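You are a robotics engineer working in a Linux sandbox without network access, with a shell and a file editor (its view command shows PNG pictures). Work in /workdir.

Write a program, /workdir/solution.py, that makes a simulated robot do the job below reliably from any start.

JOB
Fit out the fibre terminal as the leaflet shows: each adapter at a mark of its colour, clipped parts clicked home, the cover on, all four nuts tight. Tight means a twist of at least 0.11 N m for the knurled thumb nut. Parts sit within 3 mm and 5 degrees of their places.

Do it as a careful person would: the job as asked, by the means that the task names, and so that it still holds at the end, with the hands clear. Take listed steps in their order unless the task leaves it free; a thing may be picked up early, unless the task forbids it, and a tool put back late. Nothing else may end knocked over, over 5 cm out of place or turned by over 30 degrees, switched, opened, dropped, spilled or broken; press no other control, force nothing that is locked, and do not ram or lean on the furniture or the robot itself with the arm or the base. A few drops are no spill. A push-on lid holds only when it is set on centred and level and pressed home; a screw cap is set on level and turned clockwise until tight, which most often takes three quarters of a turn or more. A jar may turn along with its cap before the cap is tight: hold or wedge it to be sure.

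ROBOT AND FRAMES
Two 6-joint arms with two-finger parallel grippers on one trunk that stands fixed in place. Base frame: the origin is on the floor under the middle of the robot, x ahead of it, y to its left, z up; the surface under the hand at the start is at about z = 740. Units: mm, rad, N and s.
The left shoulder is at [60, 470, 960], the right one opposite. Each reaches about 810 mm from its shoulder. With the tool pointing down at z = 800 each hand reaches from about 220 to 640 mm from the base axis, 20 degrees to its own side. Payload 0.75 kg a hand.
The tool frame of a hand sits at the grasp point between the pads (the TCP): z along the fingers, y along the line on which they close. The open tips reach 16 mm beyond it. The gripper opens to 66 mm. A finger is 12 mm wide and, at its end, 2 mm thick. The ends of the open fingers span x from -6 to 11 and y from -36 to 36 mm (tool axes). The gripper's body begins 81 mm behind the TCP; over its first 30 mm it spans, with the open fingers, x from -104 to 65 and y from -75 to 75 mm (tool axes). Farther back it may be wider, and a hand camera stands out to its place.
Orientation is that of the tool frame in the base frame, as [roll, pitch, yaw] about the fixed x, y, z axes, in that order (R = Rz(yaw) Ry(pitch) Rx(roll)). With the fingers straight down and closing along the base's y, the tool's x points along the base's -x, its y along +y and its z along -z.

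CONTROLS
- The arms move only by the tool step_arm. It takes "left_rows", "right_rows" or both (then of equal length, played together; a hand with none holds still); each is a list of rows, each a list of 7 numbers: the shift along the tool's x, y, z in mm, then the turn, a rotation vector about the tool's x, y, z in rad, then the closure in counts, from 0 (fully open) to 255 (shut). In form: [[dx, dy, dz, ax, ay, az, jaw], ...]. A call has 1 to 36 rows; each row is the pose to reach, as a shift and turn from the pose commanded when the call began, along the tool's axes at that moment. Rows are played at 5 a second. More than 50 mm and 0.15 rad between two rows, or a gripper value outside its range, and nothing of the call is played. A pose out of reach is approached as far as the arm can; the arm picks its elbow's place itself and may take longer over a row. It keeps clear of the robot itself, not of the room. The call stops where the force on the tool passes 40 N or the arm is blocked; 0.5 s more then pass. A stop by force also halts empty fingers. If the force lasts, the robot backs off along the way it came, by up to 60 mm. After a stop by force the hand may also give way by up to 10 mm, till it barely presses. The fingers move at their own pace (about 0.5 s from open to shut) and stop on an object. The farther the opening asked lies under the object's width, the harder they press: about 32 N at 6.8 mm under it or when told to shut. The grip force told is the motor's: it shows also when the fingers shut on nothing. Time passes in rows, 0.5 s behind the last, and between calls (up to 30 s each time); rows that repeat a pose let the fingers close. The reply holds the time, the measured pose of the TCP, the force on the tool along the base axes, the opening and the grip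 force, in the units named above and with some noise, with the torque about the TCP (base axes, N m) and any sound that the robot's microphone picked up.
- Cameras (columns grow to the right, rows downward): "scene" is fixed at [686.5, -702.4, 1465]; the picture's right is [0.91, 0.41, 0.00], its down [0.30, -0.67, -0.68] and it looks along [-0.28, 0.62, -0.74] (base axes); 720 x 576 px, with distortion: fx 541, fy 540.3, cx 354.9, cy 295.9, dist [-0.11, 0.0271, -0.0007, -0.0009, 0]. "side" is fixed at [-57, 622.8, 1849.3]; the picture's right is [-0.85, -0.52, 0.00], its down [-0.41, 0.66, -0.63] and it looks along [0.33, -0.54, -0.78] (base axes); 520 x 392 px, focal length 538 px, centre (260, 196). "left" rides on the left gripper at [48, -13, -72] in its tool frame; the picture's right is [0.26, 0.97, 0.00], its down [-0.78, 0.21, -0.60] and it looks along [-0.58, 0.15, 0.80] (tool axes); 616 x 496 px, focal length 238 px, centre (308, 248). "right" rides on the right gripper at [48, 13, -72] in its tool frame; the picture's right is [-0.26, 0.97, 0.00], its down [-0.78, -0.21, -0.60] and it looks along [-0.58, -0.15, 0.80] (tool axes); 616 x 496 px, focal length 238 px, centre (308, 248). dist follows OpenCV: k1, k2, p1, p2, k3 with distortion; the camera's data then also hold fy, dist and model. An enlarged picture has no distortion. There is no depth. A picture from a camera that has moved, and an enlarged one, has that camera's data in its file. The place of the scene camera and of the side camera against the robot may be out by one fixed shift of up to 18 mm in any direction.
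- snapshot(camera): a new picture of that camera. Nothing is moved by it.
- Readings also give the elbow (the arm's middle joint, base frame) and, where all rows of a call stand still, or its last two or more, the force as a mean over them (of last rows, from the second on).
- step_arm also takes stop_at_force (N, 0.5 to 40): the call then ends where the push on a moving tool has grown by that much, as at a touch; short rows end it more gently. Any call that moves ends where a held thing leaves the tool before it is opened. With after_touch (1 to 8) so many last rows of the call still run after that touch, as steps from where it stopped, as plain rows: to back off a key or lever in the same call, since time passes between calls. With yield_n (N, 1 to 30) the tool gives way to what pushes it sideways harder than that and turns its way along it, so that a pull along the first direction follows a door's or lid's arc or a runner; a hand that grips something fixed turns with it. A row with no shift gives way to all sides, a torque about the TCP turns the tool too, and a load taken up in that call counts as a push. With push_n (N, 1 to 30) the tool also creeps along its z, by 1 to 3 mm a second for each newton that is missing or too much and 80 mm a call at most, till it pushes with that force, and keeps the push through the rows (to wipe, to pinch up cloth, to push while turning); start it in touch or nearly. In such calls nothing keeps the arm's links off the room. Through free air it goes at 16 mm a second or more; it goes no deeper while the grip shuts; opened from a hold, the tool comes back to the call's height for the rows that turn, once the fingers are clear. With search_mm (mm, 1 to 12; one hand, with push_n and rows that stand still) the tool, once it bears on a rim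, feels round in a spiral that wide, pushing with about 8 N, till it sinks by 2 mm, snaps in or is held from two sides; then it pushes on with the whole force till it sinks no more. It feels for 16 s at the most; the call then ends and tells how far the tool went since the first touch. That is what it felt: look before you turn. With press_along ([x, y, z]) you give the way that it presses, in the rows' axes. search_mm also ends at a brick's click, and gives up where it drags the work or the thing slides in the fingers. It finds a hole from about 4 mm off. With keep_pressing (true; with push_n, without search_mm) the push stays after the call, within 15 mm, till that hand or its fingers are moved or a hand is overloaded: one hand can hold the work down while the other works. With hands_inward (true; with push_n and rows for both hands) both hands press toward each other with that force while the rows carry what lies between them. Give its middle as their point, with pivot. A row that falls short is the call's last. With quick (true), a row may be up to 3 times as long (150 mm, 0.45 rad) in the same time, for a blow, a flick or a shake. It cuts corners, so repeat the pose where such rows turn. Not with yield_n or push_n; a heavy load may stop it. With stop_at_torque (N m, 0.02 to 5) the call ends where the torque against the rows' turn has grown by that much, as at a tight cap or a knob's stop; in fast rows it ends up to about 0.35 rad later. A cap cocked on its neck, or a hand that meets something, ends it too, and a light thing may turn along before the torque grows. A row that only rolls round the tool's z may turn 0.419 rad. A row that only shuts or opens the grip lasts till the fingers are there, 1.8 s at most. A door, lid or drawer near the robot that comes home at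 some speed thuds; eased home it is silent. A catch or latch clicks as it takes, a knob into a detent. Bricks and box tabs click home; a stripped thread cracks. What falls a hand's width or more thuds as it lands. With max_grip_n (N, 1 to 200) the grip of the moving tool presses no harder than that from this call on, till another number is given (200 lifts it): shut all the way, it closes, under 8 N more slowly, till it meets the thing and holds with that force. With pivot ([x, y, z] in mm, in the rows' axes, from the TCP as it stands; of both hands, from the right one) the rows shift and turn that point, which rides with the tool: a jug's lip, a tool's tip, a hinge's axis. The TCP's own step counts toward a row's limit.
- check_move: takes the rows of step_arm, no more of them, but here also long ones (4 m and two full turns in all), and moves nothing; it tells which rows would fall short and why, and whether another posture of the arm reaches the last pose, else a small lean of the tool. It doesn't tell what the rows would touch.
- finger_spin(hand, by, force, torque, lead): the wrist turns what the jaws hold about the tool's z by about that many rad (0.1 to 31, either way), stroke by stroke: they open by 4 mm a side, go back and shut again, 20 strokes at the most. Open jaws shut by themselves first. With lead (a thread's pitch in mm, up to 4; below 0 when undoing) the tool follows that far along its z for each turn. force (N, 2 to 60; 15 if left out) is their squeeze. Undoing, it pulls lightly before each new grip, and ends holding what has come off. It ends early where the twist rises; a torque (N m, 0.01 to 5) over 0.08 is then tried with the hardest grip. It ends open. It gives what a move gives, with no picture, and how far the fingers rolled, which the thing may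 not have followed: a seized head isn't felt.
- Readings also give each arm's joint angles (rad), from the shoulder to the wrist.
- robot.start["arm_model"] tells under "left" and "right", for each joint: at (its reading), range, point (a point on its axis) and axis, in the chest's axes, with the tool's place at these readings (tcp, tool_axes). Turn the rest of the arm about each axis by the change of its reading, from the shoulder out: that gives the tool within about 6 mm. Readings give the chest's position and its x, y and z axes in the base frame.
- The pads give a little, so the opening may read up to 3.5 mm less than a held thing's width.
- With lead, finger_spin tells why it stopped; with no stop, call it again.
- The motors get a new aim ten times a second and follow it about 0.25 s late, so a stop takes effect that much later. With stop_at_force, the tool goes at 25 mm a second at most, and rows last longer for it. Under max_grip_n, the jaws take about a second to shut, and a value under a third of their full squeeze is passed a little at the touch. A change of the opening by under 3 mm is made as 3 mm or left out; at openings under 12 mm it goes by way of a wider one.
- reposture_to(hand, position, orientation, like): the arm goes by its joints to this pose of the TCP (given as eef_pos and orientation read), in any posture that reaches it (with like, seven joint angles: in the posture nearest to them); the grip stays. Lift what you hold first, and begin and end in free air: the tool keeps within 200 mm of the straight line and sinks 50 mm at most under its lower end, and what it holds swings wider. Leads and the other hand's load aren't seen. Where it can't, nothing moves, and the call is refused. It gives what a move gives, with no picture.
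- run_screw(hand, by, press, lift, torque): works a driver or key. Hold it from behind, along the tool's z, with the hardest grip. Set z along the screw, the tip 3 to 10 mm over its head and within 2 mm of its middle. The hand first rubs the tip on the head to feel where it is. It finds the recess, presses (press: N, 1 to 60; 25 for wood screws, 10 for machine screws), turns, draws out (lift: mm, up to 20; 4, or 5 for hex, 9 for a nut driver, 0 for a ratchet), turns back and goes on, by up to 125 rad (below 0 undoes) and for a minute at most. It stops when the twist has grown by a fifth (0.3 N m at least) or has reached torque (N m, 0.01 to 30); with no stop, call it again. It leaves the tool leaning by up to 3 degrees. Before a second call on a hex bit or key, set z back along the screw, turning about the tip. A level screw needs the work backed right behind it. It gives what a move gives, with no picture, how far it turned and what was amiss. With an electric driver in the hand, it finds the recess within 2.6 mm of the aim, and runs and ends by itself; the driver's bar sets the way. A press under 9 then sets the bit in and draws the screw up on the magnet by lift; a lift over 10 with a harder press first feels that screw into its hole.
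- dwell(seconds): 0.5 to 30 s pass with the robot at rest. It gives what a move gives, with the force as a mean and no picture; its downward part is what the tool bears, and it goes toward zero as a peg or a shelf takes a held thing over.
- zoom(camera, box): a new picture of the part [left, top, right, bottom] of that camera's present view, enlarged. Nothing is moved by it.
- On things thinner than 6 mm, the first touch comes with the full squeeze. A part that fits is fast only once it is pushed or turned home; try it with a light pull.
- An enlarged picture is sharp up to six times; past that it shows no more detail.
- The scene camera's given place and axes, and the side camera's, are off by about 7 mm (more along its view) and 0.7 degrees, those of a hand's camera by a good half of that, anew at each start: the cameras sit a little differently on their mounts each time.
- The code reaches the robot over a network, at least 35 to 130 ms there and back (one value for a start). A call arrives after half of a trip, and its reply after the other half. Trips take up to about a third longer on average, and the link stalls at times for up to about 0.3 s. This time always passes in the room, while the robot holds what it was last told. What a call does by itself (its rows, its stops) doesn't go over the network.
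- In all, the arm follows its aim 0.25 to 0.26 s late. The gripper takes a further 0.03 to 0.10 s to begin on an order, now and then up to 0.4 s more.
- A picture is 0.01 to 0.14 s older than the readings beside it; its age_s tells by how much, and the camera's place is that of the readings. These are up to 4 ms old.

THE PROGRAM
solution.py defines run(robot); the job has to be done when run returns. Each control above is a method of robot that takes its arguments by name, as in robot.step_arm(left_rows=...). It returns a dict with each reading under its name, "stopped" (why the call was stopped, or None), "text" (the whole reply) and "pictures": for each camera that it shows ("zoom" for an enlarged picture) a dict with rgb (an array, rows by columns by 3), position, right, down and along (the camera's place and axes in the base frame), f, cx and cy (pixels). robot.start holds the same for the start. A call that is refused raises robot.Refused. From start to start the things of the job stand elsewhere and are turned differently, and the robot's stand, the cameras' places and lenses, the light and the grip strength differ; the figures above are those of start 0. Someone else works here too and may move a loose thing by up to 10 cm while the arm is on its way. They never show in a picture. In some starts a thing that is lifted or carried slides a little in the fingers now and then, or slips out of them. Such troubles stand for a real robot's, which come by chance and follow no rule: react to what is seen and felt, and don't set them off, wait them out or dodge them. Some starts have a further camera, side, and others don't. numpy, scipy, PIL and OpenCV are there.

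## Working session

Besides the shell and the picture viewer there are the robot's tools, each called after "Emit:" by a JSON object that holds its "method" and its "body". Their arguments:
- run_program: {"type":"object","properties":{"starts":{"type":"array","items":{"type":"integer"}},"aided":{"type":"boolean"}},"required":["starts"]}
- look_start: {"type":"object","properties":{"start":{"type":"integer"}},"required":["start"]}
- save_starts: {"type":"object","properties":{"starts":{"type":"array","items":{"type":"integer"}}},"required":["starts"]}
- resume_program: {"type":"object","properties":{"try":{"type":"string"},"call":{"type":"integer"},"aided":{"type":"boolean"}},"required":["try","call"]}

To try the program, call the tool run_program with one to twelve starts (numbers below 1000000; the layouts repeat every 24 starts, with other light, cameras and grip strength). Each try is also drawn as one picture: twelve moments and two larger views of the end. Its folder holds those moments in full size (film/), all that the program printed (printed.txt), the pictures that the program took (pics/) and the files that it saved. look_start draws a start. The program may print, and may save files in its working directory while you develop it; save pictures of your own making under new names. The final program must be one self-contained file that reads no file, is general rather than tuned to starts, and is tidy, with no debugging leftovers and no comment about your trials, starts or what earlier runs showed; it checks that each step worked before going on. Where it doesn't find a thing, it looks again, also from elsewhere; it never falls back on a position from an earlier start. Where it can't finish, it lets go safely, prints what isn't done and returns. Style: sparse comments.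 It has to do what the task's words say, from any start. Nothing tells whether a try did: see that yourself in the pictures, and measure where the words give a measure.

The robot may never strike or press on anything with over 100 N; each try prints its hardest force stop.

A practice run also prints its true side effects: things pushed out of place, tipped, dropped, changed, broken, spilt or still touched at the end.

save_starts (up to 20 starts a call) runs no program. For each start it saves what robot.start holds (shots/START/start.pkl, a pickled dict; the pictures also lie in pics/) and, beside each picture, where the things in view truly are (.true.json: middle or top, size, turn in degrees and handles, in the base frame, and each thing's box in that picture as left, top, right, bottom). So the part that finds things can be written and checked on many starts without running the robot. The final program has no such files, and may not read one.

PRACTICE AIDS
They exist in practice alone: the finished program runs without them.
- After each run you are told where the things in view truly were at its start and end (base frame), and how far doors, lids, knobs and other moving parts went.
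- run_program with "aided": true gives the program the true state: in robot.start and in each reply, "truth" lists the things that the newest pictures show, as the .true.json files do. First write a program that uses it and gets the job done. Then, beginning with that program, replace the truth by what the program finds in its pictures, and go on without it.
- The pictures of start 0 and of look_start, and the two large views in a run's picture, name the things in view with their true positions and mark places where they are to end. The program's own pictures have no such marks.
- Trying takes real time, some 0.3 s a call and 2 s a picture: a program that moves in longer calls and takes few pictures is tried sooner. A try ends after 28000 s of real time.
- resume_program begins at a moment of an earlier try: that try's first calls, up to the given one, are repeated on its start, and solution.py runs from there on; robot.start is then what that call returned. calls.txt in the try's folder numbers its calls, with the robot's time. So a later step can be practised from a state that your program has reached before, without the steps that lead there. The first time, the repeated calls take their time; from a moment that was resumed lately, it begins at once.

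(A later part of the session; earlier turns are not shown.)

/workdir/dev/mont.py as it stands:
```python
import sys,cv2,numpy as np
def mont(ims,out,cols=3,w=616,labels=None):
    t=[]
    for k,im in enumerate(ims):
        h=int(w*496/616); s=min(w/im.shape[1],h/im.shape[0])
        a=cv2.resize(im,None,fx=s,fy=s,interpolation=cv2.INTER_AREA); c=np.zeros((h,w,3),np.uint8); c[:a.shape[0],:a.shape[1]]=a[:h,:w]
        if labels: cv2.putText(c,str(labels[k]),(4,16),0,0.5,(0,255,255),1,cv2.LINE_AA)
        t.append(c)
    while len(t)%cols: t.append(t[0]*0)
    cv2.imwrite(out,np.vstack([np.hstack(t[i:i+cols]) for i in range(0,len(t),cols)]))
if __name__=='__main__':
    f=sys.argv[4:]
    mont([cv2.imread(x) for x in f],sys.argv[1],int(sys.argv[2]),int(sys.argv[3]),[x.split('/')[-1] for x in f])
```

```bash
cd /workdir && cat src/f_arm.py src/g_eye.py
```

```text
# ---------------------------------------------------------------- arms

STIFFNESS = np.array([43, 265, 227, 10, 37, 10.4]) * 1e3  # N mm / rad
TIP, OPEN, PAD_X = 16.3, 66.0, 3.3
TABLE = 740.0


def finger(opening, side, levels, margin=0.0):
    """Corners of a finger's tapering cross-section at some heights along the tool's z."""
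    rows = []
    for z in levels:
        back = TIP - z
        xs = (-1.6 - 0.362 * back - margin, 8.3 + 0.2 * back + margin)
        ys = (0.1 + 0.102 * back - margin, 1.4 + 0.435 * back + margin)
        rows += [(x, side * (opening / 2 + y), z + margin) for x in xs for y in ys]
    return np.array(rows)


def hand_hull():
    """Points on the shut fingers, and on the rest of the hand: rail, camera and the bulge opposite it."""
    fingers = []
    for z in (TIP, 14, 11, 7, 2, -4, -11, -19, -28, -38, -50):
        for side in (-1, 1):
            a, b, c, d = finger(0, side, (z,))
            fingers += [p + (q - p) * s for p, q in ((a, c), (b, d)) for s in np.linspace(0, 1, 4)]
    body = [(x, y, -81) for x in (-28, -14, 0, 14, 28) for y in range(-75, 76, 15)]
    lens = ((38, -60), (49, -60), (60, -60), (64, -72), (68, -85), (68, -100))
    bulge = ((-42, -81), (-57, -81), (-72, -81), (-88, -81), (-104, -81), (-104, -100), (-104, -125))
    body += [(x, y, z) for x, z in lens for y in range(-26, 27, 13)]
    body += [(x, y, z) for x, z in bulge for y in range(-32, 33, 16)]
    body += [(x, y, z) for x in (-35, 0, 35) for y in (-35, 0, 35) for z in (-115, -150, -200)]
    return np.array(fingers), np.array(body, float)


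FINGERS, BODY = hand_hull()


class Trouble(Exception):
    """A step did not work out; the caller looks again and tries anew."""


class Arm:
    """One soft arm. Poses are true ones: its motors' angles plus the offsets found by calibration."""

    def __init__(self, robot, name):
        self.robot, self.name = robot, name
        self.chain = Chain(robot.start["arm_model"][name], robot.start["chest position"][2])
        self.offset, self.trim = np.zeros(6), np.zeros(6)
        self.jaw, self.load, self.sightings = 0, 0.0, []
        self.take(robot.start)
        self.told_mount = inv(self.chain.fk(self.motors)) @ camera_pose(robot.start["pictures"][name])
        self.mount = self.told_mount
        self.aim, self.aim_known = self.motors + self.droop(), False

    def take(self, reply):
        get = lambda key: np.array(reply[self.name + "_" + key])
        tick = rad(0.1)
        q = np.round(get("joint angles")[JOINTS] * self.chain.sign / tick) * tick
        T, weight = self.chain.fk(q), np.repeat([1 / 0.08, 1 / 0.0009], 3)
        R = Rotation.from_euler("xyz", get("orientation")).as_matrix()
        miss = np.r_[get("eef_pos") - T[:3, 3], rotvec(R @ T[:3, :3].T)] * weight
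        J = self.chain.jacobian(q) * weight[:, None]
        self.motors = q + np.linalg.solve(J.T @ J + np.eye(6) / 0.0005 ** 2, J.T @ miss)
        self.force, self.torque = get("contact_force"), get("torque")
        self.opening, self.text = float(get("opening")), reply["text"]

    @property
    def q(self):
        return self.motors + self.offset

    @property
    def tool(self):
        return self.chain.fk(self.q)

    def droop(self, q=None):
        """How far the commands have to lead the joints to bear the arm's weight."""
        T, points, axes = self.chain.frames(self.q if q is None else q)
        weights = ((2, (points[1] + points[2]) / 2, 17.0), (3, (points[2] + points[3]) / 2, 3.0),
                   (6, apply(T, (-5, 0, -130)), 5.2), (6, T[:3, 3], self.load))
        torque = np.zeros(6)
        for joints, at, newtons in weights:
            torque[:joints] += (axes * np.cross(at - points, Z * newtons)).sum(1)[:joints]
        return torque / STIFFNESS

    def friction(self, q=None):
        return np.array([5.3, 3 + 520 * abs(self.droop(q)[1]), 6, 2.5, 2.5, 5]) * 1e-3

    def command(self, q, way=0.0):
        """What to tell the motors so that the joints, moving that way, stop at q."""
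        return q - self.offset + self.droop(q) + self.trim + self.friction(q) * way

    def play(self, aims, jaw=None, **options):
        """Sends the motors through these joint angles; returns whether all rows were played."""
        if jaw is not None:
            self.jaw = int(np.clip(round(255 * (1 - jaw / OPEN)), 0, 255))
        if not self.aim_known:
            self.anchor()
        steps = [self.aim]
        for aim in aims:
            last, count = steps[-1], 0
            while True:
                count += 1
                between = [last + (aim - last) * k / count for k in range(count + 1)]
                poses = [self.chain.fk(q) for q in between]
                gaps = np.array([gap(a, b) for a, b in zip(poses, poses[1:])])
                if norm(gaps[:, :3], axis=1).max() < 48 and norm(gaps[:, 3:], axis=1).max() < 0.145:
                    break
            steps += between[1:]
        steps = steps[1:]
        while steps:
            origin, count = self.chain.fk(self.aim), 0
            while count < min(len(steps), 36) and np.abs(steps[count] - self.aim)[[0, 3, 4, 5]].sum() < 2.9:
                count += 1
            rows = [gap(origin, self.chain.fk(q)).tolist() + [self.jaw] for q in steps[:count]]
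            reply = self.robot.step_arm(**{self.name + "_rows": rows}, **options)
            self.take(reply)
            if reply["stopped"] or "short" in self.text or "would meet" in self.text:
                self.aim, self.aim_known = self.command(self.q), False
                return False
            self.aim, steps = steps[count - 1], steps[count:]
        return True

    def anchor(self):
        """Makes the commanded pose a known one again, in free air."""
        aim = self.command(self.q)
        T = self.chain.fk(aim)
        self.take(self.robot.reposture_to(
            hand=self.name, position=T[:3, 3].tolist(),
            orientation=Rotation.from_matrix(T[:3, :3]).as_euler("xyz").tolist(),
            like=np.insert(aim * self.chain.sign, 2, 0).tolist()))
        self.aim, self.aim_known = aim, True

    def glide(self, path, jaw=None, rest=True, **options):
        """Follows joint angles, with each joint's friction taken up ahead of the motion and let go at its end."""
        path = [self.q] + list(path)
        ways = [np.clip((b - a) / 0.002, -1, 1) for a, b in zip(path, path[1:])]
        aims = [self.command(path[0], 0.7 * ways[0])] + [self.command(q, way) for q, way in zip(path[1:], ways)]
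        return self.play(aims + ([aims[-1], self.command(path[-1])] if rest else []), jaw, **options)

    def stay(self, rows=1, jaw=None):
        return self.play([self.aim] * rows, jaw)

    def lead(self, force, q=None):
        """The lead of the commands with which the fingertips push with that force."""
        q = self.q if q is None else q
        return self.chain.jacobian(q, apply(self.chain.fk(q), Z * TIP))[:3].T @ force / STIFFNESS

    def line(self, T, step=30.0):
        start = self.tool
        d = gap(start, T)
        count = int(max(norm(d[:3]) / step, norm(d[3:]) / 0.13)) + 1
        return [self.chain.ik(nudge(start, d * k / count)) for k in range(1, count + 1)]

    def slide(self, T, step=30.0, jaw=None, **options):
        return self.glide(self.line(T, step), jaw, **options)


def camera_pose(picture):
    u, _, v = np.linalg.svd(np.c_[picture["right"], picture["down"], picture["along"]])
    return pose(picture["position"], u @ v)


def within_reach(q):
    """Whether joint angles (one set or a stack) keep clear of the limits and of the arm's singular postures."""
    return ((np.abs(q[..., 0]) < 2.0) & (q[..., 1] > -1.3) & (q[..., 1] < 1.19) & (q[..., 2] > 0.62) & (q[..., 2] < 2.75)
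            & (np.abs(q[..., 3]) < 1.5) & (q[..., 4] > 0.35) & (q[..., 4] < 2.08) & (np.abs(q[..., 5]) < 2.92))


# ---------------------------------------------------------------- hand cameras

class Sight(View):
    """A hand camera's picture, with the fingers masked."""

    def __init__(self, arm, picture):
        super().__init__(picture)
        self.motors = arm.chain.ik(camera_pose(picture) @ inv(arm.told_mount))
        self.opening = arm.opening
        self.place(arm)

    def place(self, arm):
        self.tool = arm.chain.fk(self.motors + arm.offset)
        self.camera = self.tool @ arm.mount
        self.eye = self.camera[:3, 3]
        blind = np.zeros(self.rgb.shape[:2], np.uint8)
        for side in (-1, 1):
            for levels in ((TIP, -45), (-45, -55, -65, -75, -85)):
                C = apply(inv(arm.mount), finger(self.opening, side, levels, 0.5))
                cv2.fillConvexPoly(blind, cv2.convexHull(self.project(C[C[:, 2] > 5]).astype(np.int32)), 1)
        self.blind = cv2.dilate(blind, np.ones((3, 3))) > 0

    def pixels(self, P):
        return self.project(apply(inv(self.camera), P))

    def ground(self, uv, z):
        rays = self.rays(uv) @ self.camera[:3, :3].T
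        return self.eye + rays * (z - self.eye[2]) / np.minimum(rays[..., 2:], -1e-3)


def snapshot(arm):
    return Sight(arm, arm.robot.snapshot(camera=arm.name)["pictures"][arm.name])


def close_up(arm, point, radius):
    """An enlarged picture of a ball round a point, or None where that is out of view."""
    picture = arm.robot.start["pictures"][arm.name]
    size = np.array(picture["rgb"].shape[1::-1])
    C = apply(inv(arm.tool @ arm.mount), point)
    middle = C[:2] / max(C[2], 1) * picture["f"] + size / 2
    if (middle < 0).any() or (middle > size).any():
        return None
    half = np.clip(radius * picture["f"] * norm(C) / C[2] ** 2 / size[1], 1 / 12, 0.5) * size
    middle = np.clip(middle, half, size - half)
    box = np.r_[np.ceil(middle - half), np.floor(middle + half)].astype(int).tolist()
    return Sight(arm, arm.robot.zoom(camera=arm.name, box=box)["pictures"]["zoom"])


def viewpoint(arm, point, distance, R, ahead=0.1):
    """The tool pose with orientation R whose camera sees the point clear of the fingers."""
    return pose(point - R @ (arm.mount[:3, 3] + distance * unit([-ahead, -0.003 * arm.mount[1, 3], 1])), R)


def leaning(yaw, tilt=0.0, towards=0.0):
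    """Tool orientation: turned by yaw from the start's, the fingers then swung out of the vertical towards a heading."""
    return rot(np.array([np.sin(towards), -np.cos(towards), 0]) * tilt) @ rot(Z * yaw) @ DOWN


def shell_candidates(view, table):
    """Poses suggested by pale patches of the shell's size."""
    light = cv2.GaussianBlur(view.rgb.astype(np.float32), (0, 0), 1.2)[..., :2].mean(2)
    grid = np.stack(np.meshgrid(*map(np.arange, view.size)), -1)
    P = view.ground(grid, table + 14)
    bench = (np.abs(P[..., 0] - 430) < 260) & (np.abs(P[..., 1]) < 480) & ~view.blind
    found = []
    for ratio in (1.3, 1.18, 1.45) if bench.sum() > 2000 else ():
        pale = (light > ratio * np.median(light[bench])) & bench
        pale = cv2.morphologyEx(pale.astype(np.uint8), cv2.MORPH_CLOSE, np.ones((5, 5)))
        count, labels = cv2.connectedComponents(cv2.morphologyEx(pale, cv2.MORPH_OPEN, np.ones((9, 9))))
        for k in range(1, count):
            middle, (a, b), turn = cv2.minAreaRect(P[labels == k, :2].astype(np.float32))
            if 160 < max(a, b) < 275 and 100 < min(a, b) < 185:
                W = flat(*middle, table, rad(turn) + (b > a) * PI / 2)
                if all(norm(W[:3, 3] - V[:3, 3]) > 8 for V in found):
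                    found += [W, W @ turned(Z, PI)]
    return found


WIDE = ((7, 4, 0.06, 5.0), (3, 2, 0.03, 2.5), (1.2, 1, 0.01, 1.2))


def fit_shell(view, W, stages=WIDE, things=((SHELL, HERE),)):
    edges = lambda T: Edges(view, things, T, floor=HERE)
    T = hunt(edges, inv(view.camera) @ W, SHELL.centre, stages)
    return refine([edges(T)], T, T, spread(20, 5), (3, 1.5, 0.8))


class FingerEdges(Edges):
    """The outlines of the fingers' ends, for a tool at T in the camera's frame."""

    def __init__(self, view, T):
        self.view, P, D = view, [], []
        for side in (-1, 1):
            corners = finger(view.opening, side, (TIP, -15))
            ring = cv2.convexHull(view.project(apply(T, corners)).astype(np.float32), returnPoints=False)[:, 0]
            for i, j in zip(ring, np.roll(ring, -1)):
                if min(i, j) < 4 and i ^ j in (1, 2, 4):
                    s = np.linspace(0.1, 0.9, int(norm(corners[j] - corners[i]) / 1.2) + 1)
                    P.append(corners[i] + s[:, None] * (corners[j] - corners[i]))
                    D.append(np.tile(unit(corners[j] - corners[i]), (len(s), 1)))
        self.P, self.D = np.vstack(P), np.vstack(D)
        self.change, self.weight = -np.ones_like(self.P), np.ones(len(self.P))
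        self.sure = self.weight > 0


def fit_fingers(arm, view):
    """Where the tool lies in its camera's frame."""
    view.blind = np.zeros_like(view.blind)
    told = inv(arm.told_mount)
    stages = ((4, 0, 0.05, 2.5), (1.5, 0, 0.02, 1.0), (0.5, 0, 0.01, 0.4))
    T = hunt(lambda T: FingerEdges(view, T), told, Z * TIP, stages)
    return refine([FingerEdges(view, T)], T, told, spread(8, 0.4), (1.5, 0.8, 0.5))


def adjoint(T):
    """Maps a nudge of a frame to the same motion as a nudge of the frame at T in it."""
    R, p = T[:3, :3], T[:3, 3]
    return np.block([[R.T, R.T @ np.cross(p, np.eye(3))], [np.zeros((3, 3)), R.T]])


def calibrate(arms, W):
    """Joint offsets and camera mounts that best explain the arms' sightings of the shell; returns its pose."""
    play = np.diag(np.r_[0.15, 0.15, 0.15, rad([0.12, 0.12, 0.08])] ** 2)
    root = lambda covariance: np.linalg.cholesky(inv(covariance)).T
    rows = []
    for k, arm in enumerate(arms):
        for motors, fit in arm.sightings:
            A = np.eye(6) if motors is None else adjoint(arm.mount @ fit.T)
            rows.append((k, motors, fit.T, root(inv(fit.info + spread(20, 5)) + A @ play @ A.T)))
    sigma = np.r_[100, 100, 2, 1, np.tile(np.r_[rad([1, 0.5, 0.5, 3, 1, 3]), 4, 4, 6, rad([0.4, 0.4, 0.4])], len(arms))]
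    W = flat(W[0, 3], W[1, 3], TABLE, heading(W[:, 0]))

    def misses(x):
        shell, own = W @ flat(*x[:4]), x[4:].reshape(-1, 2, 6)
        to_camera = [inv(nudge(arm.told_mount, d[1])) for arm, d in zip(arms, own)]
        return np.array([L @ gap(T, to_camera[k] if motors is None else
                                 to_camera[k] @ inv(arms[k].chain.fk(motors + own[k, 0])) @ shell)
                         for k, motors, T, L in rows])

    x = np.r_[np.zeros(4), np.ravel([(arm.offset, gap(arm.told_mount, arm.mount)) for arm in arms])]
    for scale in (40, 20, 8, 4, 4):
        miss = misses(x)
        trust = 1 / np.sqrt(1 + (norm(miss, axis=1, keepdims=True) / scale) ** 2)
        J = np.array([((misses(x + d) - miss) * trust).ravel() for d in np.diag(sigma) * 1e-4]).T / 1e-4
        x = x - sigma * np.linalg.solve(J.T @ J + np.eye(len(x)), J.T @ (miss * trust).ravel() + x / sigma)
    for arm, (offset, mount) in zip(arms, x[4:].reshape(-1, 2, 6)):
        arm.offset, arm.mount = offset, nudge(arm.told_mount, mount)
    return W @ flat(*x[:4]), norm(misses(x), axis=1)
```

```bash
cd /workdir && cat src/h_bench.py src/j_hands.py
```

```text
# ---------------------------------------------------------------- the bench

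ON_SIDE = [rot(X * PI / 2), rot(-X * PI / 2)]


class Kind:
    """A sort of part: its look, the point where it is pinched, and the axis across which it is held for fitting."""

    def __init__(self, name, shape, count, pinch, across, push, flips=False, bulk=None, weight=0.0, spans=None):
        self.name, self.shape, self.count, self.push, self.weight = name, shape, count, push, weight
        self.pinch, self.across, self.round = np.array(pinch, float), across, across is None
        self.flips = flips  # upside down is as good as upright
        self.bulk = bulk or shape
        self.spans = np.array(spans or shape.size, float)
        self.radius = norm(self.bulk.size) / 2
        lo, hi = self.bulk.centre - self.bulk.size / 2, self.bulk.centre + self.bulk.size / 2
        grid = np.stack(np.meshgrid(*(np.linspace(a, b, int((b - a) / 14) + 2) for a, b in zip(lo, hi))), -1).reshape(-1, 3)
        if not len(self.bulk.lo):
            grid[:, :2] *= np.minimum(hi[0] / np.maximum(norm(grid[:, :2], axis=1, keepdims=True), 1e-6), 1)
        self.hull = grid

    def resting(self, R, x, y):
        """The pose on the table with that orientation and the middle over x, y."""
        middle = R @ self.bulk.centre
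        return pose((x - middle[0], y - middle[1], TABLE - (self.hull @ R[2]).min()), R)


COVER_BULK = Shape([(-100, 100, -68, 68, 0, 18, GLASS), (-32, 32, -8, 8, 0, 33.4, WHITE), (-120, 120, -9, 9, 0, 18, WHITE)])
shell_kind = Kind("shell", SHELL, 1, (PINS[0], 20, 10), None, 0, weight=1.5, spans=(12, 12, 99))
spool = Kind("spool", SPOOL, 2, (0, 0, 14.5), None, 18)
splitter = Kind("splitter", SPLITTER, 1, (0, 0, 10.5), 1, 22, flips=True)
blue_adapter, green_adapter = (Kind(name + " adapter", adapter_shape(colour), 3, (0, 0, 5.3), 1, 22, flips=True)
                               for name, colour in (("blue", BLUE), ("green", GREEN)))
grommet = Kind("grommet", GROMMET, 2, (0, 0, 8), 1, 22)
clamp = Kind("clamp", CLAMP, 1, (0, 0, 5), 1, 8, flips=True)
nut = Kind("nut", NUT, 4, (0, 0, 9), None, 4)
deck = Kind("deck", DECK, 1, (0, 0, 5.5), 1, 18)
holder = Kind("holder", HOLDER, 2, (0, 0, 9.5), 1, 22)
cover = Kind("cover", COVER, 1, (0, 0, 25), 1, 10, bulk=COVER_BULK, weight=1.0, spans=(99, 16, 99))
LOOSE = (spool, splitter, blue_adapter, green_adapter, grommet, clamp, nut, deck, holder, cover)


class Part:
    def __init__(self, kind, T):
        self.kind, self.T = kind, T

    @property
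    def middle(self):
        return apply(self.T, self.kind.bulk.centre)


class Site:
    """A part's place in the shell; entry is how far above it the part first meets what guides it."""

    def __init__(self, kind, at, entry):
        self.kind, self.at, self.entry, self.done = kind, pose(at), entry, False


def leaflet_steps(colours):
    deck_top = 15.65 + 3.6
    return ([Site(spool, (x, -10, 4), 14.3) for x in POSTS] + [Site(splitter, (46, -29, 4), 5.8)]
            + [Site(kind, (x, -63.5, 11.3), 10.7) for kind, x in zip(colours, SLOTS)]
            + [Site(grommet, (x, 66.5, 4), 18) for x in NOTCHES] + [Site(clamp, (-57, 38, 12), 14)]
            + [Site(nut, (x, 38, 19.6), 6.4) for x in CLAMP_STUDS] + [Site(deck, (44, 20, 15.65), 10)]
            + [Site(holder, (44 + x, 20, deck_top), 4.8) for x in (-19, 19)] + [Site(cover, (0, 0, 22), 12.6)]
            + [Site(nut, (x, 0, 40), 7.3) for x in COVER_STUDS])


MAP_CORNER, MAP_SIZE = np.array([0.0, -800.0]), (1600, 900)
PLATFORM_X, PLATFORM_TOP = 172, 836


def cells(P):
    """Columns and rows of points in the 1 mm maps."""
    i = np.clip(np.round(P[..., :2] - MAP_CORNER), 0, np.array(MAP_SIZE[::-1]) - 1).astype(np.int32)
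    return i[..., ::-1]


def look_up(chart, P):
    i = cells(P)
    return chart[i[..., 1], i[..., 0]]


def disc(radius):
    return cv2.getStructuringElement(cv2.MORPH_ELLIPSE, (2 * radius + 1,) * 2)


def solids(shape):
    """The corner points of each of a shape's solids."""
    boxes = [np.array([[x, y, z] for x in (a[0], b[0]) for y in (a[1], b[1]) for z in (a[2], b[2])])
             for a, b in zip(shape.lo, shape.hi)]
    ring = np.arange(12) * PI / 6
    return boxes + [np.array([[x + r * np.cos(a), y + r * np.sin(a), z] for a in ring for z in (z0, z1)])
                    for x, y, r, z0, z1, _ in shape.cyl]


class Relief:
    """Heights of all that the hands must keep clear of, and the room left for setting things down."""

    def __init__(self, ground, usable, parts):
        heights = ground.copy()
        blocks = [apply(part.T, P) for part in parts for P in solids(part.kind.bulk)]
        for P in sorted(blocks, key=lambda P: P[:, 2].max()):
            cv2.fillConvexPoly(heights, cv2.convexHull(cells(P).copy()), float(P[:, 2].max()))
        heights = np.maximum(heights, ground)
        self.fine = cv2.dilate(heights, disc(1))
        self.coarse = cv2.dilate(heights, disc(8)) + 3
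        self.room = cv2.distanceTransform((heights < TABLE + 1).astype(np.uint8), cv2.DIST_L2, 3) * usable

    def clearance(self, tools, opening, held=None):
        """The least height of the hand, and of points that it holds, over the relief, for a stack of tool poses."""
        R, p = np.swapaxes(tools[:, :3, :3], 1, 2), tools[:, None, :3, 3]
        apart = np.sign(FINGERS[:, 1:2]) * tools[:, None, :3, 1] * np.reshape(opening, (-1, 1, 1)) / 2
        body = BODY if held is None else np.vstack([BODY, held])
        return np.minimum(*((P[..., 2] - look_up(chart, P)).min(1)
                            for P, chart in ((FINGERS @ R + p + apart, self.fine), (body @ R + p, self.coarse))))


# ---------------------------------------------------------------- moving about, picking up and setting down

def fit_thing(view, shape, T, others, info, stages, reaches=(1.5, 0.8, 0.5)):
    """Fits a shape that is expected at T in the base frame; info and stages are along the base's axes."""
    F = pose(apply(T, shape.centre))
    own, start = inv(F) @ T, inv(view.camera) @ F

    def edges(C):
        back = inv(view.camera @ C)
        return Edges(view, [(shape, own)], C, [(s, back @ at) for s, at in others], pose(Z * (TABLE - F[2, 3])))

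    C = hunt(edges, start, np.zeros(3), stages, 500)
    fit = refine([edges(C)], C, start, info, reaches)
    fit.world = view.camera @ fit.T @ own
    return fit


def levelled(kind, T):
    """The resting pose on the table that is nearest to T."""
    R = T[:3, :3]
    k = np.abs(R[2]).argmax()
    up = unit(R[:, 2] * [1, 1, 0]) if kind.round and k < 2 else Z * np.sign(R[2, k])
    now = R[:, 2] if kind.round and k < 2 else R[:, k]
    return kind.resting(rot(unit(np.cross(now, up)) * angle_between(now, up)) @ R, *apply(T, kind.bulk.centre)[:2])


ON_TABLE = spread((6, 6, 1.0), (0.4, 0.4, 12))
NEARBY = (((2.5, 2.5, 0.3), (0.1, 0.1, 6), 0.002, 1.5), ((0.8, 0.8, 0.3), (0.1, 0.1, 2), 0.002, 0.6))


class Bench:
    """What is known of the table, and the arms' ways across it."""

    def __init__(self, robot):
        self.robot = robot
        self.arms = [Arm(robot, "right"), Arm(robot, "left")]
        self.shell, self.loose, self.sites = Part(shell_kind, None), [], []
        self.ground = np.full(MAP_SIZE[::-1], TABLE, np.float32)
        self.ground[:PLATFORM_X] = PLATFORM_TOP
        self.usable = np.zeros(self.ground.shape, np.uint8)
        self.held, self.grasp = None, None

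    @property
    def W(self):
        return self.shell.T

    def seated(self):
        return [Part(site.kind, self.W @ site.at) for site in self.sites if site.done]

    def parts(self, but=None):
        return [part for part in [self.shell] + self.seated() + self.loose if part is not but and part is not self.held]

    def relief(self, but=None, extra=()):
        return Relief(self.ground, self.usable, self.parts(but) + list(extra))

    def around(self, point, but=None, within=70):
        return [(part.kind.shape, part.T) for part in self.parts(but)
                if norm((part.middle - point)[:2]) < within + part.kind.radius]

    def park(self, arm):
        T = pose((300, 1.15 * arm.chain.shoulder[1], 990), DOWN)
        if norm(arm.tool[:3, 3] - T[:3, 3]) > 25:
            self.go(arm, T)

    def travel(self, arm, T, jaw=None):
        for other in self.arms:
            if other is not arm:
                self.park(other)
        self.go(arm, T, jaw)

    def go(self, arm, T, jaw=None):
        """Up, across and down again, no higher than what lies between demands."""
        relief, start = self.relief(), arm.tool
        load = None if self.held is None else apply(self.grasp, self.held.kind.hull)
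        opening = max(arm.opening, jaw or 0)
        lowest = lambda tool: apply(tool, np.vstack([FINGERS, BODY] + ([] if load is None else [load])))[:, 2].min()

        def column(tool, level):
            rise = max(level - lowest(tool), 0)
            qs = arm.chain.ik(np.array([shifted(tool, Z * h) for h in np.linspace(0, rise, int(rise / 22) + 2)]))
            qs[1:, 2] = np.maximum(qs[1:, 2], np.minimum(qs[0, 2], 0.55))
            return list(qs)

        for level in TABLE + np.array([14, 24, 36, 50, 65, 85, 110, 150, 200]):
            up, down = column(start, level), column(T, level)[::-1]
            a, b = up[-1], down[0]
            count = int(np.abs((b - a) * [14, 12, 10, 8, 8, 8]).max()) + 2
            across = np.array([arm.chain.fk(a + (b - a) * s) for s in np.linspace(0, 1, 6 * count)])
            if min(relief.clearance(across, o, load).min() for o in (opening, arm.opening)) > 7:
                break
        s = np.linspace(0, 1, count + 1)[1:]
        across = [a + (b - a) * u for u in 0.5 * s + 0.25 * (1 - np.cos(PI * s))]
        rising = norm(up[-1] - up[0]) > 1e-3
        if rising and jaw is not None and not arm.glide(up[1:], rest=False):
            raise Trouble("the arm was stopped on its way up")
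        path = (up[1:] + [a] if rising and jaw is None else []) + across
        if not arm.glide(path + ([b] + down[1:] if norm(down[-1] - b) > 1e-3 else []), jaw):
            raise Trouble("the arm was stopped on its way")

    def sight_part(self, arm, part):
        """Fits a loose part from where the hand is; returns its pose as that arm sees it, or None."""
        view = close_up(arm, part.middle, part.kind.radius + 9)
        if view is None:
            return None
        fit = fit_thing(view, part.kind.shape, part.T, self.around(part.middle, part), ON_TABLE, NEARBY)
        LOG(view, fit, "sight " + part.kind.name)
        return fit.world if fit.support > 0.62 and fit.count > 30 else None

    def pick(self, arm, part, grip):
        """Has a last look at the part from just above it, and takes it."""
        kind, planned = part.kind, part.T
        look = nudge(grip.tools, (-7, 0, -45, 0, 0, 0))
        relief = self.relief()
        while relief.clearance(look[None], grip.opening + 8)[0] < 5 and look[2, 3] < 900:
            look = shifted(look, Z * 6)
        self.travel(arm, look, jaw=grip.opening)
        seen = self.sight_part(arm, part)
        if seen is None:
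            raise Lost(part)
        if kind.round and abs(planned[2, 2]) > 0.9:
            seen = shifted(planned, apply(seen, kind.bulk.centre) - part.middle)
        part.T = levelled(kind, seen)
        change = gap(planned, part.T)
        if norm(change[:3]) > 4 or norm(change[3:]) > 0.14:
            raise Trouble("the " + kind.name + " lies a little differently")
        tool = shifted(part.T @ inv(planned) @ grip.tools, apply(seen, kind.bulk.centre) - part.middle)
        above = shifted(tool, Z * max(apply(part.T, kind.hull)[:, 2].max() + 8 - apply(tool, Z * TIP)[2], 8))
        way = np.array([arm.chain.fk(q) for q in arm.line(above, 6)])
        if relief.clearance(way, grip.opening).min() < 2:
            self.go(arm, above)
        down = [arm.chain.ik(shifted(tool, (above - tool)[:3, 3] * s)) for s in (1, 0.6, 0.25, 0)]
        if not arm.glide(arm.line(above)[:-1] + down) or arm.tool[2, 3] > tool[2, 3] + 4:
            arm.slide(shifted(above, Z * 15))
            raise Lost(part)
        SAY("pick", kind.name, arm.name, "miss", gap(tool, arm.tool)[:3], "z", seen[2, 3] - part.T[2, 3], "change", change[:3])
        arm.stay(3, jaw=0)
        SAY("  opening", arm.opening, grip.width)
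        if not grip.width - 4.5 < arm.opening < grip.width + 3:
            arm.stay(2, jaw=grip.opening + 4)
            arm.slide(shifted(above, Z * 15))
            raise Lost(part)
        self.held, self.grasp = part, inv(arm.tool) @ shifted(part.T, apply(seen, kind.bulk.centre) - part.middle)
        self.grasp[1, 3] -= apply(self.grasp, kind.pinch if abs(part.T[2, 2]) > 0.9 else kind.bulk.centre)[1]
        self.width, arm.load = arm.opening, kind.weight

    def check_hold(self, arm):
        if abs(arm.opening - self.width) > 4:
            raise Lost(self.held)

    def let_go(self, arm, each=3.0, rise=30):
        arm.load = 0.0
        arm.play([arm.command(arm.q)] * 3, jaw=min(self.width + 1.5 + 2 * each, OPEN))
        self.held = None
        arm.slide(shifted(arm.tool, Z * rise), 10, rest=False)

    def carry(self, part, move):
        arm = move.arm
        self.pick(arm, part, move.grip)
        self.travel(arm, shifted(move.release, Z * 6))
        self.check_hold(arm)
        arm.slide(move.release, 3)
        part.T = move.T
        self.let_go(arm)


class Lost(Trouble):
    def __init__(self, part):
        super().__init__("the " + part.kind.name + " is not where it should be")
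        self.part = part
```

```bash
cd /workdir && cat src/i_plan.py dev/x3.py dev/lib.py solution.py
```

```text
# ---------------------------------------------------------------- planning grips and moves

def strain(arm, tools):
    """A cost of reaching tool poses: small in the middle of the arm's range, infinite beyond it."""
    q = arm.chain.ik(tools)
    over = lambda value, width: np.maximum(value / width, 0) ** 2
    cost = (over(1.0 - q[..., 2], 0.4) + over(q[..., 1] - 1.1, 0.12) + over(0.7 - q[..., 4], 0.3)
            + over(q[..., 4] - 1.85, 0.3) + over(np.abs(q[..., 3]) - 0.7, 0.8) + over(np.abs(q[..., 5]) - 1.9, 1.6))
    return np.where(within_reach(q), cost, np.inf)


def poses(p, R):
    T = np.zeros(np.broadcast_shapes(p.shape[:-1], R.shape[:-2]) + (4, 4))
    T[..., :3, :3], T[..., :3, 3], T[..., 3, 3] = R, p, 1
    return T


def combos(*values):
    return [v.ravel() for v in np.meshgrid(*map(np.asarray, values), indexing="ij")]


def upright(kind, T):
    return (abs(T[2, 2]) if kind.flips else T[2, 2]) > 0.9


def cross_ways(kind, T):
    """The level directions across which a part can be gripped: heading, width, and its length the other way."""
    R = T[:3, :3]
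    if kind.round and abs(R[2, 2]) > 0.7:
        return [(a, kind.spans[0], 0) for a in np.arange(12) * PI / 12]
    if kind.round:
        return [(heading(R[:, 2]) + PI / 2, kind.spans[0], 0), (heading(R[:, 2]), kind.spans[2], 0)]
    level = np.argsort(np.abs(R[2]))[:2]
    return [(heading(R[:, i]), kind.spans[i], min(kind.spans[j], 70)) for i, j in (level, level[::-1]) if kind.spans[i] < 58]


class Grips:
    """Tool poses that grip a part, with the jaws' openings, the widths gripped and their costs."""

    def __init__(self, tools, opening, width, tilt, cost):
        self.tools, self.opening, self.width, self.tilt, self.cost = tools, opening, width, tilt, cost

    def __len__(self):
        return len(self.cost)

    def __getitem__(self, i):
        return Grips(self.tools[i], self.opening[i], self.width[i], self.tilt[i], self.cost[i])

    def feasible(self, arm, relief):
        """Those that the arm can take without touching anything, best first."""
        cost = self.cost + strain(arm, self.tools)
        grips = Grips(self.tools, self.opening, self.width, self.tilt, cost)[np.isfinite(cost)]
        if len(grips):
            clear = relief.clearance(grips.tools, grips.opening)
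            roomy = relief.clearance(grips.tools, grips.opening + 5)
            grips.cost = np.where(clear > 0.3, grips.cost + 0.5 * (roomy < 0.3), np.inf)
        order = np.argsort(grips.cost)
        return grips[order[np.isfinite(grips.cost[order])]]


def grips_on(kind, T, ways, tilts=(0,), rolls=(0,), skews=(0,), shifts=(0,), pad=PAD_X):
    """Grips across the given ways: tilted about the closing line, rolled, turned askew or shifted along the part."""
    way, side, tilt, roll, skew, shift, gap_each = combos(range(len(ways)), (0, PI), rad(tilts), rad(rolls), rad(skews),
                                                          shifts, (4.5, 2.5))
    angle, width, length = np.array(ways)[way].T
    R = about(2, angle + side + skew - PI / 2) @ DOWN @ about(1, tilt) @ about(0, roll)
    flat_down = abs(T[2, 2]) > 0.9
    pinch = apply(T, kind.bulk.centre) if not flat_down else apply(T, kind.pinch)
    if flat_down and T[2, 2] < 0:
        pinch[2] = apply(T, kind.bulk.centre * 2 - kind.pinch)[2] if kind.flips else apply(T, kind.bulk.centre)[2]
    along = np.c_[-np.sin(angle), np.cos(angle), 0 * angle] * (shift * np.maximum(length - 24, 0) / 2)[:, None]
    tools = poses(pinch + along - R @ np.array([pad, 0, TIP - 3.5]), R)
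    opening = np.minimum(width / np.cos(skew) + 12 * np.abs(np.tan(skew)) + 2 * gap_each, OPEN)
    lowest = (tools[:, 2, 3] + R[:, 2, 2] * TIP + np.minimum(R[:, 2, 0] * -1.6, R[:, 2, 0] * 8.3)
              - np.abs(R[:, 2, 1]) * (opening / 2 + 1.4))
    tools[:, 2, 3] += np.maximum(TABLE + 1.4 - lowest, 0)
    top = apply(T, kind.hull)[:, 2].max()
    higher_tip = np.maximum(lowest, TABLE + 1.4) + np.abs(R[:, 2, 1]) * (opening + width) / 2
    cost = ((tilt / 0.55) ** 2 + (roll / 0.2) ** 2 + (skew / 0.25) ** 2 + np.abs(shift) + 0.4 * (gap_each < 3)
            + 0.01 * width)
    keep = (higher_tip < top - 2) & ((length > 24) | (shift == 0))
    return Grips(tools, opening, width, tilt, cost)[keep]


def fitting_grips(kind, T):
    """The upright grips with which a part goes into the shell."""
    ways = cross_ways(kind, T) if kind.round else [(heading(T[:3, kind.across]), kind.spans[kind.across], 0)]
    return grips_on(kind, T, ways, pad=1.0 if kind is nut else PAD_X)


def carrying_grips(kind, T):
    if kind in (shell_kind, cover):
        return grips_on(kind, T, cross_ways(kind, T), tilts=(0, 8, -8, 16, -16, 24, -24))
    crooked = dict(rolls=(0, 12, -12), skews=(0, 18, -18), shifts=(0, 1, -1))
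    return grips_on(kind, T, cross_ways(kind, T), tilts=(0, 12, -12, 24, -24, 33, -33, 40, -40, -45, -49),
                    **({} if kind.round else crooked))


def site_tools(site, W):
    """The tool poses in which a part can be held when it sits at its site."""
    kind, T = site.kind, W @ site.at
    ways = [(heading(T[:3, 1]), kind.spans[1], 0)]
    if kind is nut:
        ways = [(heading(T[:3, 1]) + a, kind.spans[1], 0) for a in np.arange(4) * PI / 4]
    return grips_on(kind, T, ways).tools[::2]


def fitters(arms, site, W):
    return [arm for arm in arms if strain(arm, site_tools(site, W)).min() < 1.3]


class Move:
    """Picking a part up and setting it down elsewhere, where it comes to rest at T."""

    def __init__(self, arm, grip, release, T, cost):
        self.arm, self.grip, self.release, self.T, self.cost = arm, grip, release, T, cost


SPOTS = np.stack(combos(np.arange(200, 640, 12.0), np.arange(-520, 420, 12.0)), -1)
RESIDUE = rad(14)


def set_downs(arm, kind, grips, T, after, relief, wish, limit):
    """Moves with one of the grips that leave the part turned by after (one rotation for each grip), or that about z."""
    spots = SPOTS[(look_up(relief.room, SPOTS) > kind.bulk.size.min() / 2 + 6) & np.isfinite(wish(SPOTS))]
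    rng, found = np.random.default_rng(len(spots)), []
    for k in range(len(grips) if len(spots) else 0):
        grip, (tipped, settled) = grips[k], after(grips[k])
        spot, yaw = spots[rng.integers(len(spots), size=1500)], rng.uniform(-PI, PI, 1500)
        turn = poses(np.c_[spot, 0 * yaw], about(2, yaw))
        rest = kind.resting(settled @ T[:3, :3], 0, 0)
        tools = turn @ kind.resting(tipped @ T[:3, :3], 0, 0) @ inv(T) @ grip.tools
        tools[:, 2, 3] += 0.5
        cost = grip.cost + strain(arm, tools) + wish(spot) + 0.1 * np.abs(yaw) + norm(spot - T[:2, 3], axis=1) / 600
        best = np.argsort(cost)[:min(np.isfinite(cost).sum(), 400)]
        if len(best):
            foot = apply(rest, kind.hull) @ np.swapaxes(turn[best, :3, :3], 1, 2) + turn[best, None, :3, 3]
            room = look_up(relief.room, foot).min(1)
            free = (room > 6) & (relief.clearance(tools[best], grip.opening + 3) > 0.3)
            total = np.where(free, cost[best] + 2 * np.maximum(1 - room / 24, 0), np.inf)
            found += [Move(arm, grip, tools[best[i]], turn[best[i]] @ rest, total[i])
                      for i in np.argsort(total)[:limit] if free[i]]
    return found


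def varied(grips, count):
    """The best grips that differ in their leaning."""
    chosen = []
    for k, tool in enumerate(grips.tools):
        if len(chosen) < count and all(np.abs(tool[:3, :3] - grips.tools[j, :3, :3]).max() > 0.19 for j in chosen):
            chosen.append(k)
    return grips[np.array(chosen, int)]


def carries(arm, kind, T, around, without, wish, limit=2):
    grips = varied(carrying_grips(kind, T).feasible(arm, around), 12)
    return set_downs(arm, kind, grips, T, lambda grip: (np.eye(3), np.eye(3)), without, wish, limit)


def tippings(arm, kind, T, around, without, wish, limit=2):
    """Moves that tip a part over by a quarter turn towards standing; it drops the last bit by itself."""
    top = T[:3, 2]
    ways = [way for way in cross_ways(kind, T) if abs(np.cos(way[0]) * top[0] + np.sin(way[0]) * top[1]) < 0.3]
    if not ways:
        return []
    grips = grips_on(kind, T, ways, tilts=(-38, -43, -47, 30, 35), skews=(0,))
    if abs(top[2]) < 0.7 and not kind.flips:
        grips = grips[grips.tools[:, :3, 2] @ top < 0]

    def after(grip):
        axis = -np.sign(grip.tilt) * grip.tools[:3, 1]
        return rot(axis * (PI / 2 - RESIDUE)), rot(axis * PI / 2)

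    return set_downs(arm, kind, varied(grips.feasible(arm, around), 4), T, after, without, wish, limit)


def near_shoulders(arms, avoid=None):
    """A wish for spots that are well within the reach of one of these arms."""
    def wish(spots):
        r = np.min([norm(spots - arm.chain.shoulder[:2], axis=1) for arm in arms], 0)
        cost = (np.maximum(r - 480, 0) / 90) ** 2 + (np.maximum(270 - spots[:, 0], 0) / 50) ** 2
        return cost if avoid is None else np.where(avoid(spots), np.inf, cost)
    return wish


class Planner:
    """Finds the few moves that bring a part upright to where a fitting arm can take it."""

    def __init__(self, arms, relief_with, kind):
        self.arms, self.relief_with, self.kind = arms, relief_with, kind
        self.without = relief_with(None)

    def take(self, T, takers):
        """The best arm and grip for fitting the part that lies at T, if any."""
        if not upright(self.kind, T):
            return None
        around = self.relief_with(T)
        options = [(arm, fitting_grips(self.kind, T).feasible(arm, around)) for arm in takers]
        options = [(arm, grips[0]) for arm, grips in options if len(grips)]
        return min(options, key=lambda option: option[1].cost, default=None)

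    def moves(self, T, takers, tip):
        around, wish = self.relief_with(T), near_shoulders(takers)
        found = [move for arm in self.arms
                 for move in (tippings if tip else carries)(arm, self.kind, T, around, self.without, wish)]
        return sorted(found, key=lambda move: move.cost)

    def route(self, T, takers, depth):
        """A list of that many moves after which the part can be taken, or None."""
        if depth == 0:
            return [] if self.take(T, takers) else None
        quarters = 0 if upright(self.kind, T) else 1 if abs(T[2, 2]) < 0.7 else 2
        options = self.moves(T, takers if depth == 1 else self.arms, True)[:6] if 0 < quarters <= depth else []
        if quarters < depth:
            options += self.moves(T, takers, False)[:(12, 8, 4, 3)[depth - 1]]
        for move in options:
            rest = self.route(move.T, takers, depth - 1)
            if rest is not None:
                return [move] + rest
        return None


def shell_distance(points, spots, yaws):
    """How far points lie outside the shell, for each of its poses."""
    d = points[None, :, :2] - spots[:, None]
    cos, sin = np.cos(yaws)[:, None], np.sin(yaws)[:, None]
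    x, y = np.abs(d[..., 0] * cos + d[..., 1] * sin), np.abs(d[..., 1] * cos - d[..., 0] * sin)
    return np.minimum(np.hypot(np.maximum(x - 100, 0), np.maximum(y - 69, 0)), np.hypot(np.maximum(x - 113, 0), y) - 8)


def swept_distance(points, W, spots, yaws):
    """The same along the shell's straight way from W to each pose."""
    yaw = heading(W[:, 0])
    return np.min([shell_distance(points, W[:2, 3] + s * (spots - W[:2, 3]), yaw + s * (yaws - yaw))
                   for s in (0.25, 0.5, 0.75, 1)], 0)


def shell_places(arms, W, sites, parts, usable):
    """Poses to drag the shell to so that every site is in reach, with the parts in the way, easiest first."""
    dx, dy, turn = combos(np.arange(-200, 101, 10.0), np.arange(-200, 201, 10.0), rad(np.arange(-90, 91, 7.5)))
    spots, yaws = W[:2, 3] + np.c_[dx, dy], heading(W[:, 0]) + turn
    place = lambda P: P @ np.swapaxes(about(2, yaws), 1, 2)[..., :2] + spots[:, None]
    at = place(np.array([site.at[:3, 3] for site in sites]))
    reach = np.min([norm(at - arm.chain.shoulder[:2], axis=2) for arm in arms], 0)
    cost = ((np.maximum(reach.max(1) - 550, 0) / 22) ** 2 + (np.maximum(300 - at[..., 0].min(1), 0) / 40) ** 2
            + np.hypot(dx, dy) / 250 + 0.5 * np.abs(turn) + 0.7 * ((dx != 0) | (dy != 0) | (turn != 0)))
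    rim = np.array([(x, y, 0) for x in (-95, 0, 95) for y in (-63, 63)] + [(x, 0, 0) for x in COVER_STUDS])
    good = (reach.max(1) < 582) & (at[..., 0].min(1) > 250) & look_up(usable, place(rim)).all(1)
    for part in parts:
        if part.kind is cover:
            shoulder = min((arm.chain.shoulder for arm in arms), key=lambda p: norm(p - part.middle))
            good &= norm(spots - shoulder[:2], axis=1) < 578
    spots, yaws, cost = spots[good], yaws[good], cost[good]
    moved = (norm(spots - W[:2, 3], axis=1) > 1) | (np.abs(yaws - heading(W[:, 0])) > 0.01)
    blocked = []
    for part in parts:
        foot = np.unique(np.round(apply(part.T, part.kind.hull)[:, :2] / 4) * 4, axis=0)
        blocked.append(moved & (swept_distance(foot, W, spots, yaws).min(1) < 10))
        cost = cost + blocked[-1] * {cover: 8, deck: 1.6}.get(part.kind, 1)
    return [(flat(*spots[k], TABLE, yaws[k]), [part for part, b in zip(parts, blocked) if b[k]])
            for k in np.argsort(cost)[:200]]
from lib import *
from t14 import KN,parts_of,ground_of
def sound(a):
    return [l for l in a.text.split('\n') if not l.startswith(('left','right','time','chest'))]
class X3(Bench):
    def fit_shell_here(s,arm):
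        v=snapshot(arm); things=[(SHELL,HERE)]+[(x.kind.shape,x.at) for x in s.sites if x.done]
        T0=inv(v.camera)@s.W
        oth=[] if s.held is None else [(s.held.kind.shape,inv(s.W)@v.tool@s.grasp)]
        e=lambda T:Edges(v,things,T,oth,floor=HERE)
        T=hunt(e,T0,SHELL.centre,((1.5,.6,.005,1.2),),500)
        f=refine([e(T)],T,T0,spread((5,5,2),(.5,.5,3)),(2,1,.6)); LOG(v,f,'shell'); return v.camera@f.T,f
    def fit_held(s,arm):
        k=s.held.kind; T=arm.tool@s.grasp; v=close_up(arm,apply(T,k.shape.centre),k.radius+4)
        f=fit_thing(v,k.shape,v.tool@s.grasp,s.around(T[:3,3]),spread((1.5,1.5,.7),2.5),((.8,2,.003,.7),)); LOG(v,f,'held'); return inv(v.tool)@f.world,f
    def tool_for(s,arm,site,W,turn): return W@site.at@turned(Z,turn)@inv(s.grasp)
    def insert(s,arm,part,site,forces=(3,6,10,15,20,25)):
        opts=site_tools(site,s.W); best=opts[strain(arm,opts).argmin()]
        turn=heading((inv(s.W@site.at)@best@s.grasp)[:,0])
        if not site.kind.round: turn=round(turn/PI)*PI
        s.travel(arm,shifted(s.tool_for(arm,site,s.W,turn),Z*(site.entry+10)))
        for i in range(2):
            W,f=s.fit_shell_here(arm); G,g=s.fit_held(arm)
            SAY('  shell %.2f'%f.support,gap(s.W,W)*[1,1,1,57,57,57],'held %.2f'%g.support,gap(s.grasp,G)*[1,1,1,57,57,57])
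            s.shell.T,s.grasp=W,G
            T=s.tool_for(arm,site,W,turn)
            if i==0: arm.slide(shifted(T,Z*(site.entry+7)))
        off=lambda: (inv(W@site.at)@arm.tool@s.grasp)[:3,3]
        bias=np.zeros(3)
        for k in range(3):
            at=lambda h: arm.chain.ik(shifted(T,bias+Z*(site.entry+h)))
            arm.glide([at(9),at(9),at(5),at(2)]); e=off()-Z*(site.entry+2); SAY('  dry',e)
            if norm(e[:2])<0.45: break
            bias-=0.8*e*[1,1,0]
        arm.glide([at(0),at(-2),at(-4)],rest=False); SAY('  tap',off(),'entry',site.entry,sound(arm))
        way=np.sign(at(-1)-at(0))*(np.abs(at(-1)-at(0))>3e-4)
        for F in forces:
            for rep in range(4):
                h=off()[2]; q=arm.chain.ik(shifted(T,bias+Z*max(h-3,0)))
                arm.play([arm.command(q,way)+arm.lead(-Z*F)]*3); SAY('  F',F,off(),arm.force,sound(arm))
                if off()[2]>h-1 or off()[2]<.5: break
        arm.play([arm.command(arm.q)]*2)
        W2,f=s.fit_shell_here(arm); G,g=s.fit_held(arm)
        SAY('  end: shell',gap(W,W2)*[1,1,1,57,57,57],'held',gap(s.grasp,G)*[1,1,1,57,57,57],'rel',gap(W2@site.at@turned(Z,turn),arm.tool@G)*[1,1,1,57,57,57])
        s.shell.T=W2
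    def verify(s,arm,site):
        W,f=s.fit_shell_here(arm); k=site.kind; T=W@site.at; v=close_up(arm,apply(T,k.shape.centre),k.radius+6)
        g=fit_thing(v,k.shape,T,s.around(T[:3,3]),spread((1,1,3),4),((.6,2,.012,.8),)); LOG(v,g,'seat'); SAY('  seat %.2f'%g.support,gap(T,g.world)*[1,1,1,57,57,57])
    def fetch(s,site):
        takers=fitters(s.arms,site,s.W)
        for tries in range(8):
            cands=sorted([p for p in s.loose if p.kind is site.kind],key=lambda p:norm(p.middle-takers[0].chain.shoulder)); p=cands[0]
            pl=Planner(s.arms,lambda T:s.relief(p,[] if T is None else [Part(p.kind,T)]),p.kind)
            for d in range(4):
                r=pl.route(p.T,takers,d)
                if r is not None: break
            try:
                if r: SAY('carry',p.kind.name,len(r),np.degrees(r[0].grip.tilt),r[0].T[:2,3]); s.carry(p,r[0]); continue
                arm,grip=pl.take(p.T,takers); s.pick(arm,p,grip); return arm,p
            except Lost: raise
            except Trouble as e: SAY('trouble',e)
def setup(robot,s=3):
    from truth import truth
    b=X3(robot); L,R,W=pickle.load(open('/workdir/dev/cal10b.pkl','rb'))[s]
    for a,c in zip(b.arms,(R,L)): a.offset,a.mount=c.offset,c.mount; a.aim_known=False
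    parts=parts_of(truth(s),np.random.default_rng(0)); parts.sort(key=lambda p:p.kind is not shell_kind)
    b.ground,b.usable=ground_of(parts); b.shell.T=W; b.loose=parts[1:]
    b.sites=leaflet_steps([blue_adapter,blue_adapter,green_adapter,green_adapter,blue_adapter,green_adapter])
    return b
import glob,sys,pickle,json
for _f in sorted(glob.glob('/workdir/src/*.py')):
    exec(compile(open(_f).read(),_f,'exec'),globals())
np.set_printoptions(suppress=True,linewidth=200,precision=2)
from mont import mont
def campose(p):
    u,_,v=np.linalg.svd(np.c_[p['right'],p['down'],p['along']])
    return pose(p['position'],u@v)
def draw(view,edges,T,met=None,scale=1,img=None):
    if img is None: img=cv2.resize(view.rgb[:,:,::-1],None,fx=scale,fy=scale,interpolation=cv2.INTER_CUBIC).copy()
    uv=view.project(apply(T,edges.P))
    for k,p in enumerate(uv):
        c=(0,255,255) if met is None else ((0,255,0) if met[k]>0.25 else (0,0,255))
        cv2.circle(img,tuple(((p+0.5)*scale*16-8).astype(int)),12,c,-1,cv2.LINE_AA,4)
    return img
import os
_n=[0]
def SAY(*a): print(*[('%.2f'%x if isinstance(x,(float,np.floating)) else x) for x in a],flush=True)
def LOG(view,fit,tag):
    _n[0]+=1
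    try:
        img=(255*(view.rgb[:,:,::-1]/255.)**0.7).astype(np.uint8).copy()
        if hasattr(fit,'edges'): draw(view,fit.edges[0],fit.T,fit.met,img=img)
        cv2.putText(img,'%d %s %.2f/%d'%(_n[0],tag,fit.support,fit.count),(4,22),0,0.8,(0,255,255),2)
        os.makedirs('dbg',exist_ok=True); cv2.imwrite('dbg/%03d.jpg'%_n[0],img)
    except Exception as e: print('LOG',e)
import sys; sys.path.insert(0,'/workdir/dev')
from x3 import *
def run(robot):
    b=setup(robot)
    b.loose+=[Part(holder,flat(340,-87,740,rad(165))),Part(holder,flat(368,61,740,0))]
    for p in b.loose:
        if p.kind is grommet and p.T[0,3]<400: p.T=grommet.resting(rot(Z*rad(284))@ON_SIDE[0],324,-354)
    for k in (1,2,7,8):
        site=b.sites[k]; SAY('SITE',k,site.kind.name)
        arm,p=b.fetch(site); b.insert(arm,p,site); b.loose.remove(p); b.let_go(arm,rise=35); b.verify(arm,site); site.done=True
```

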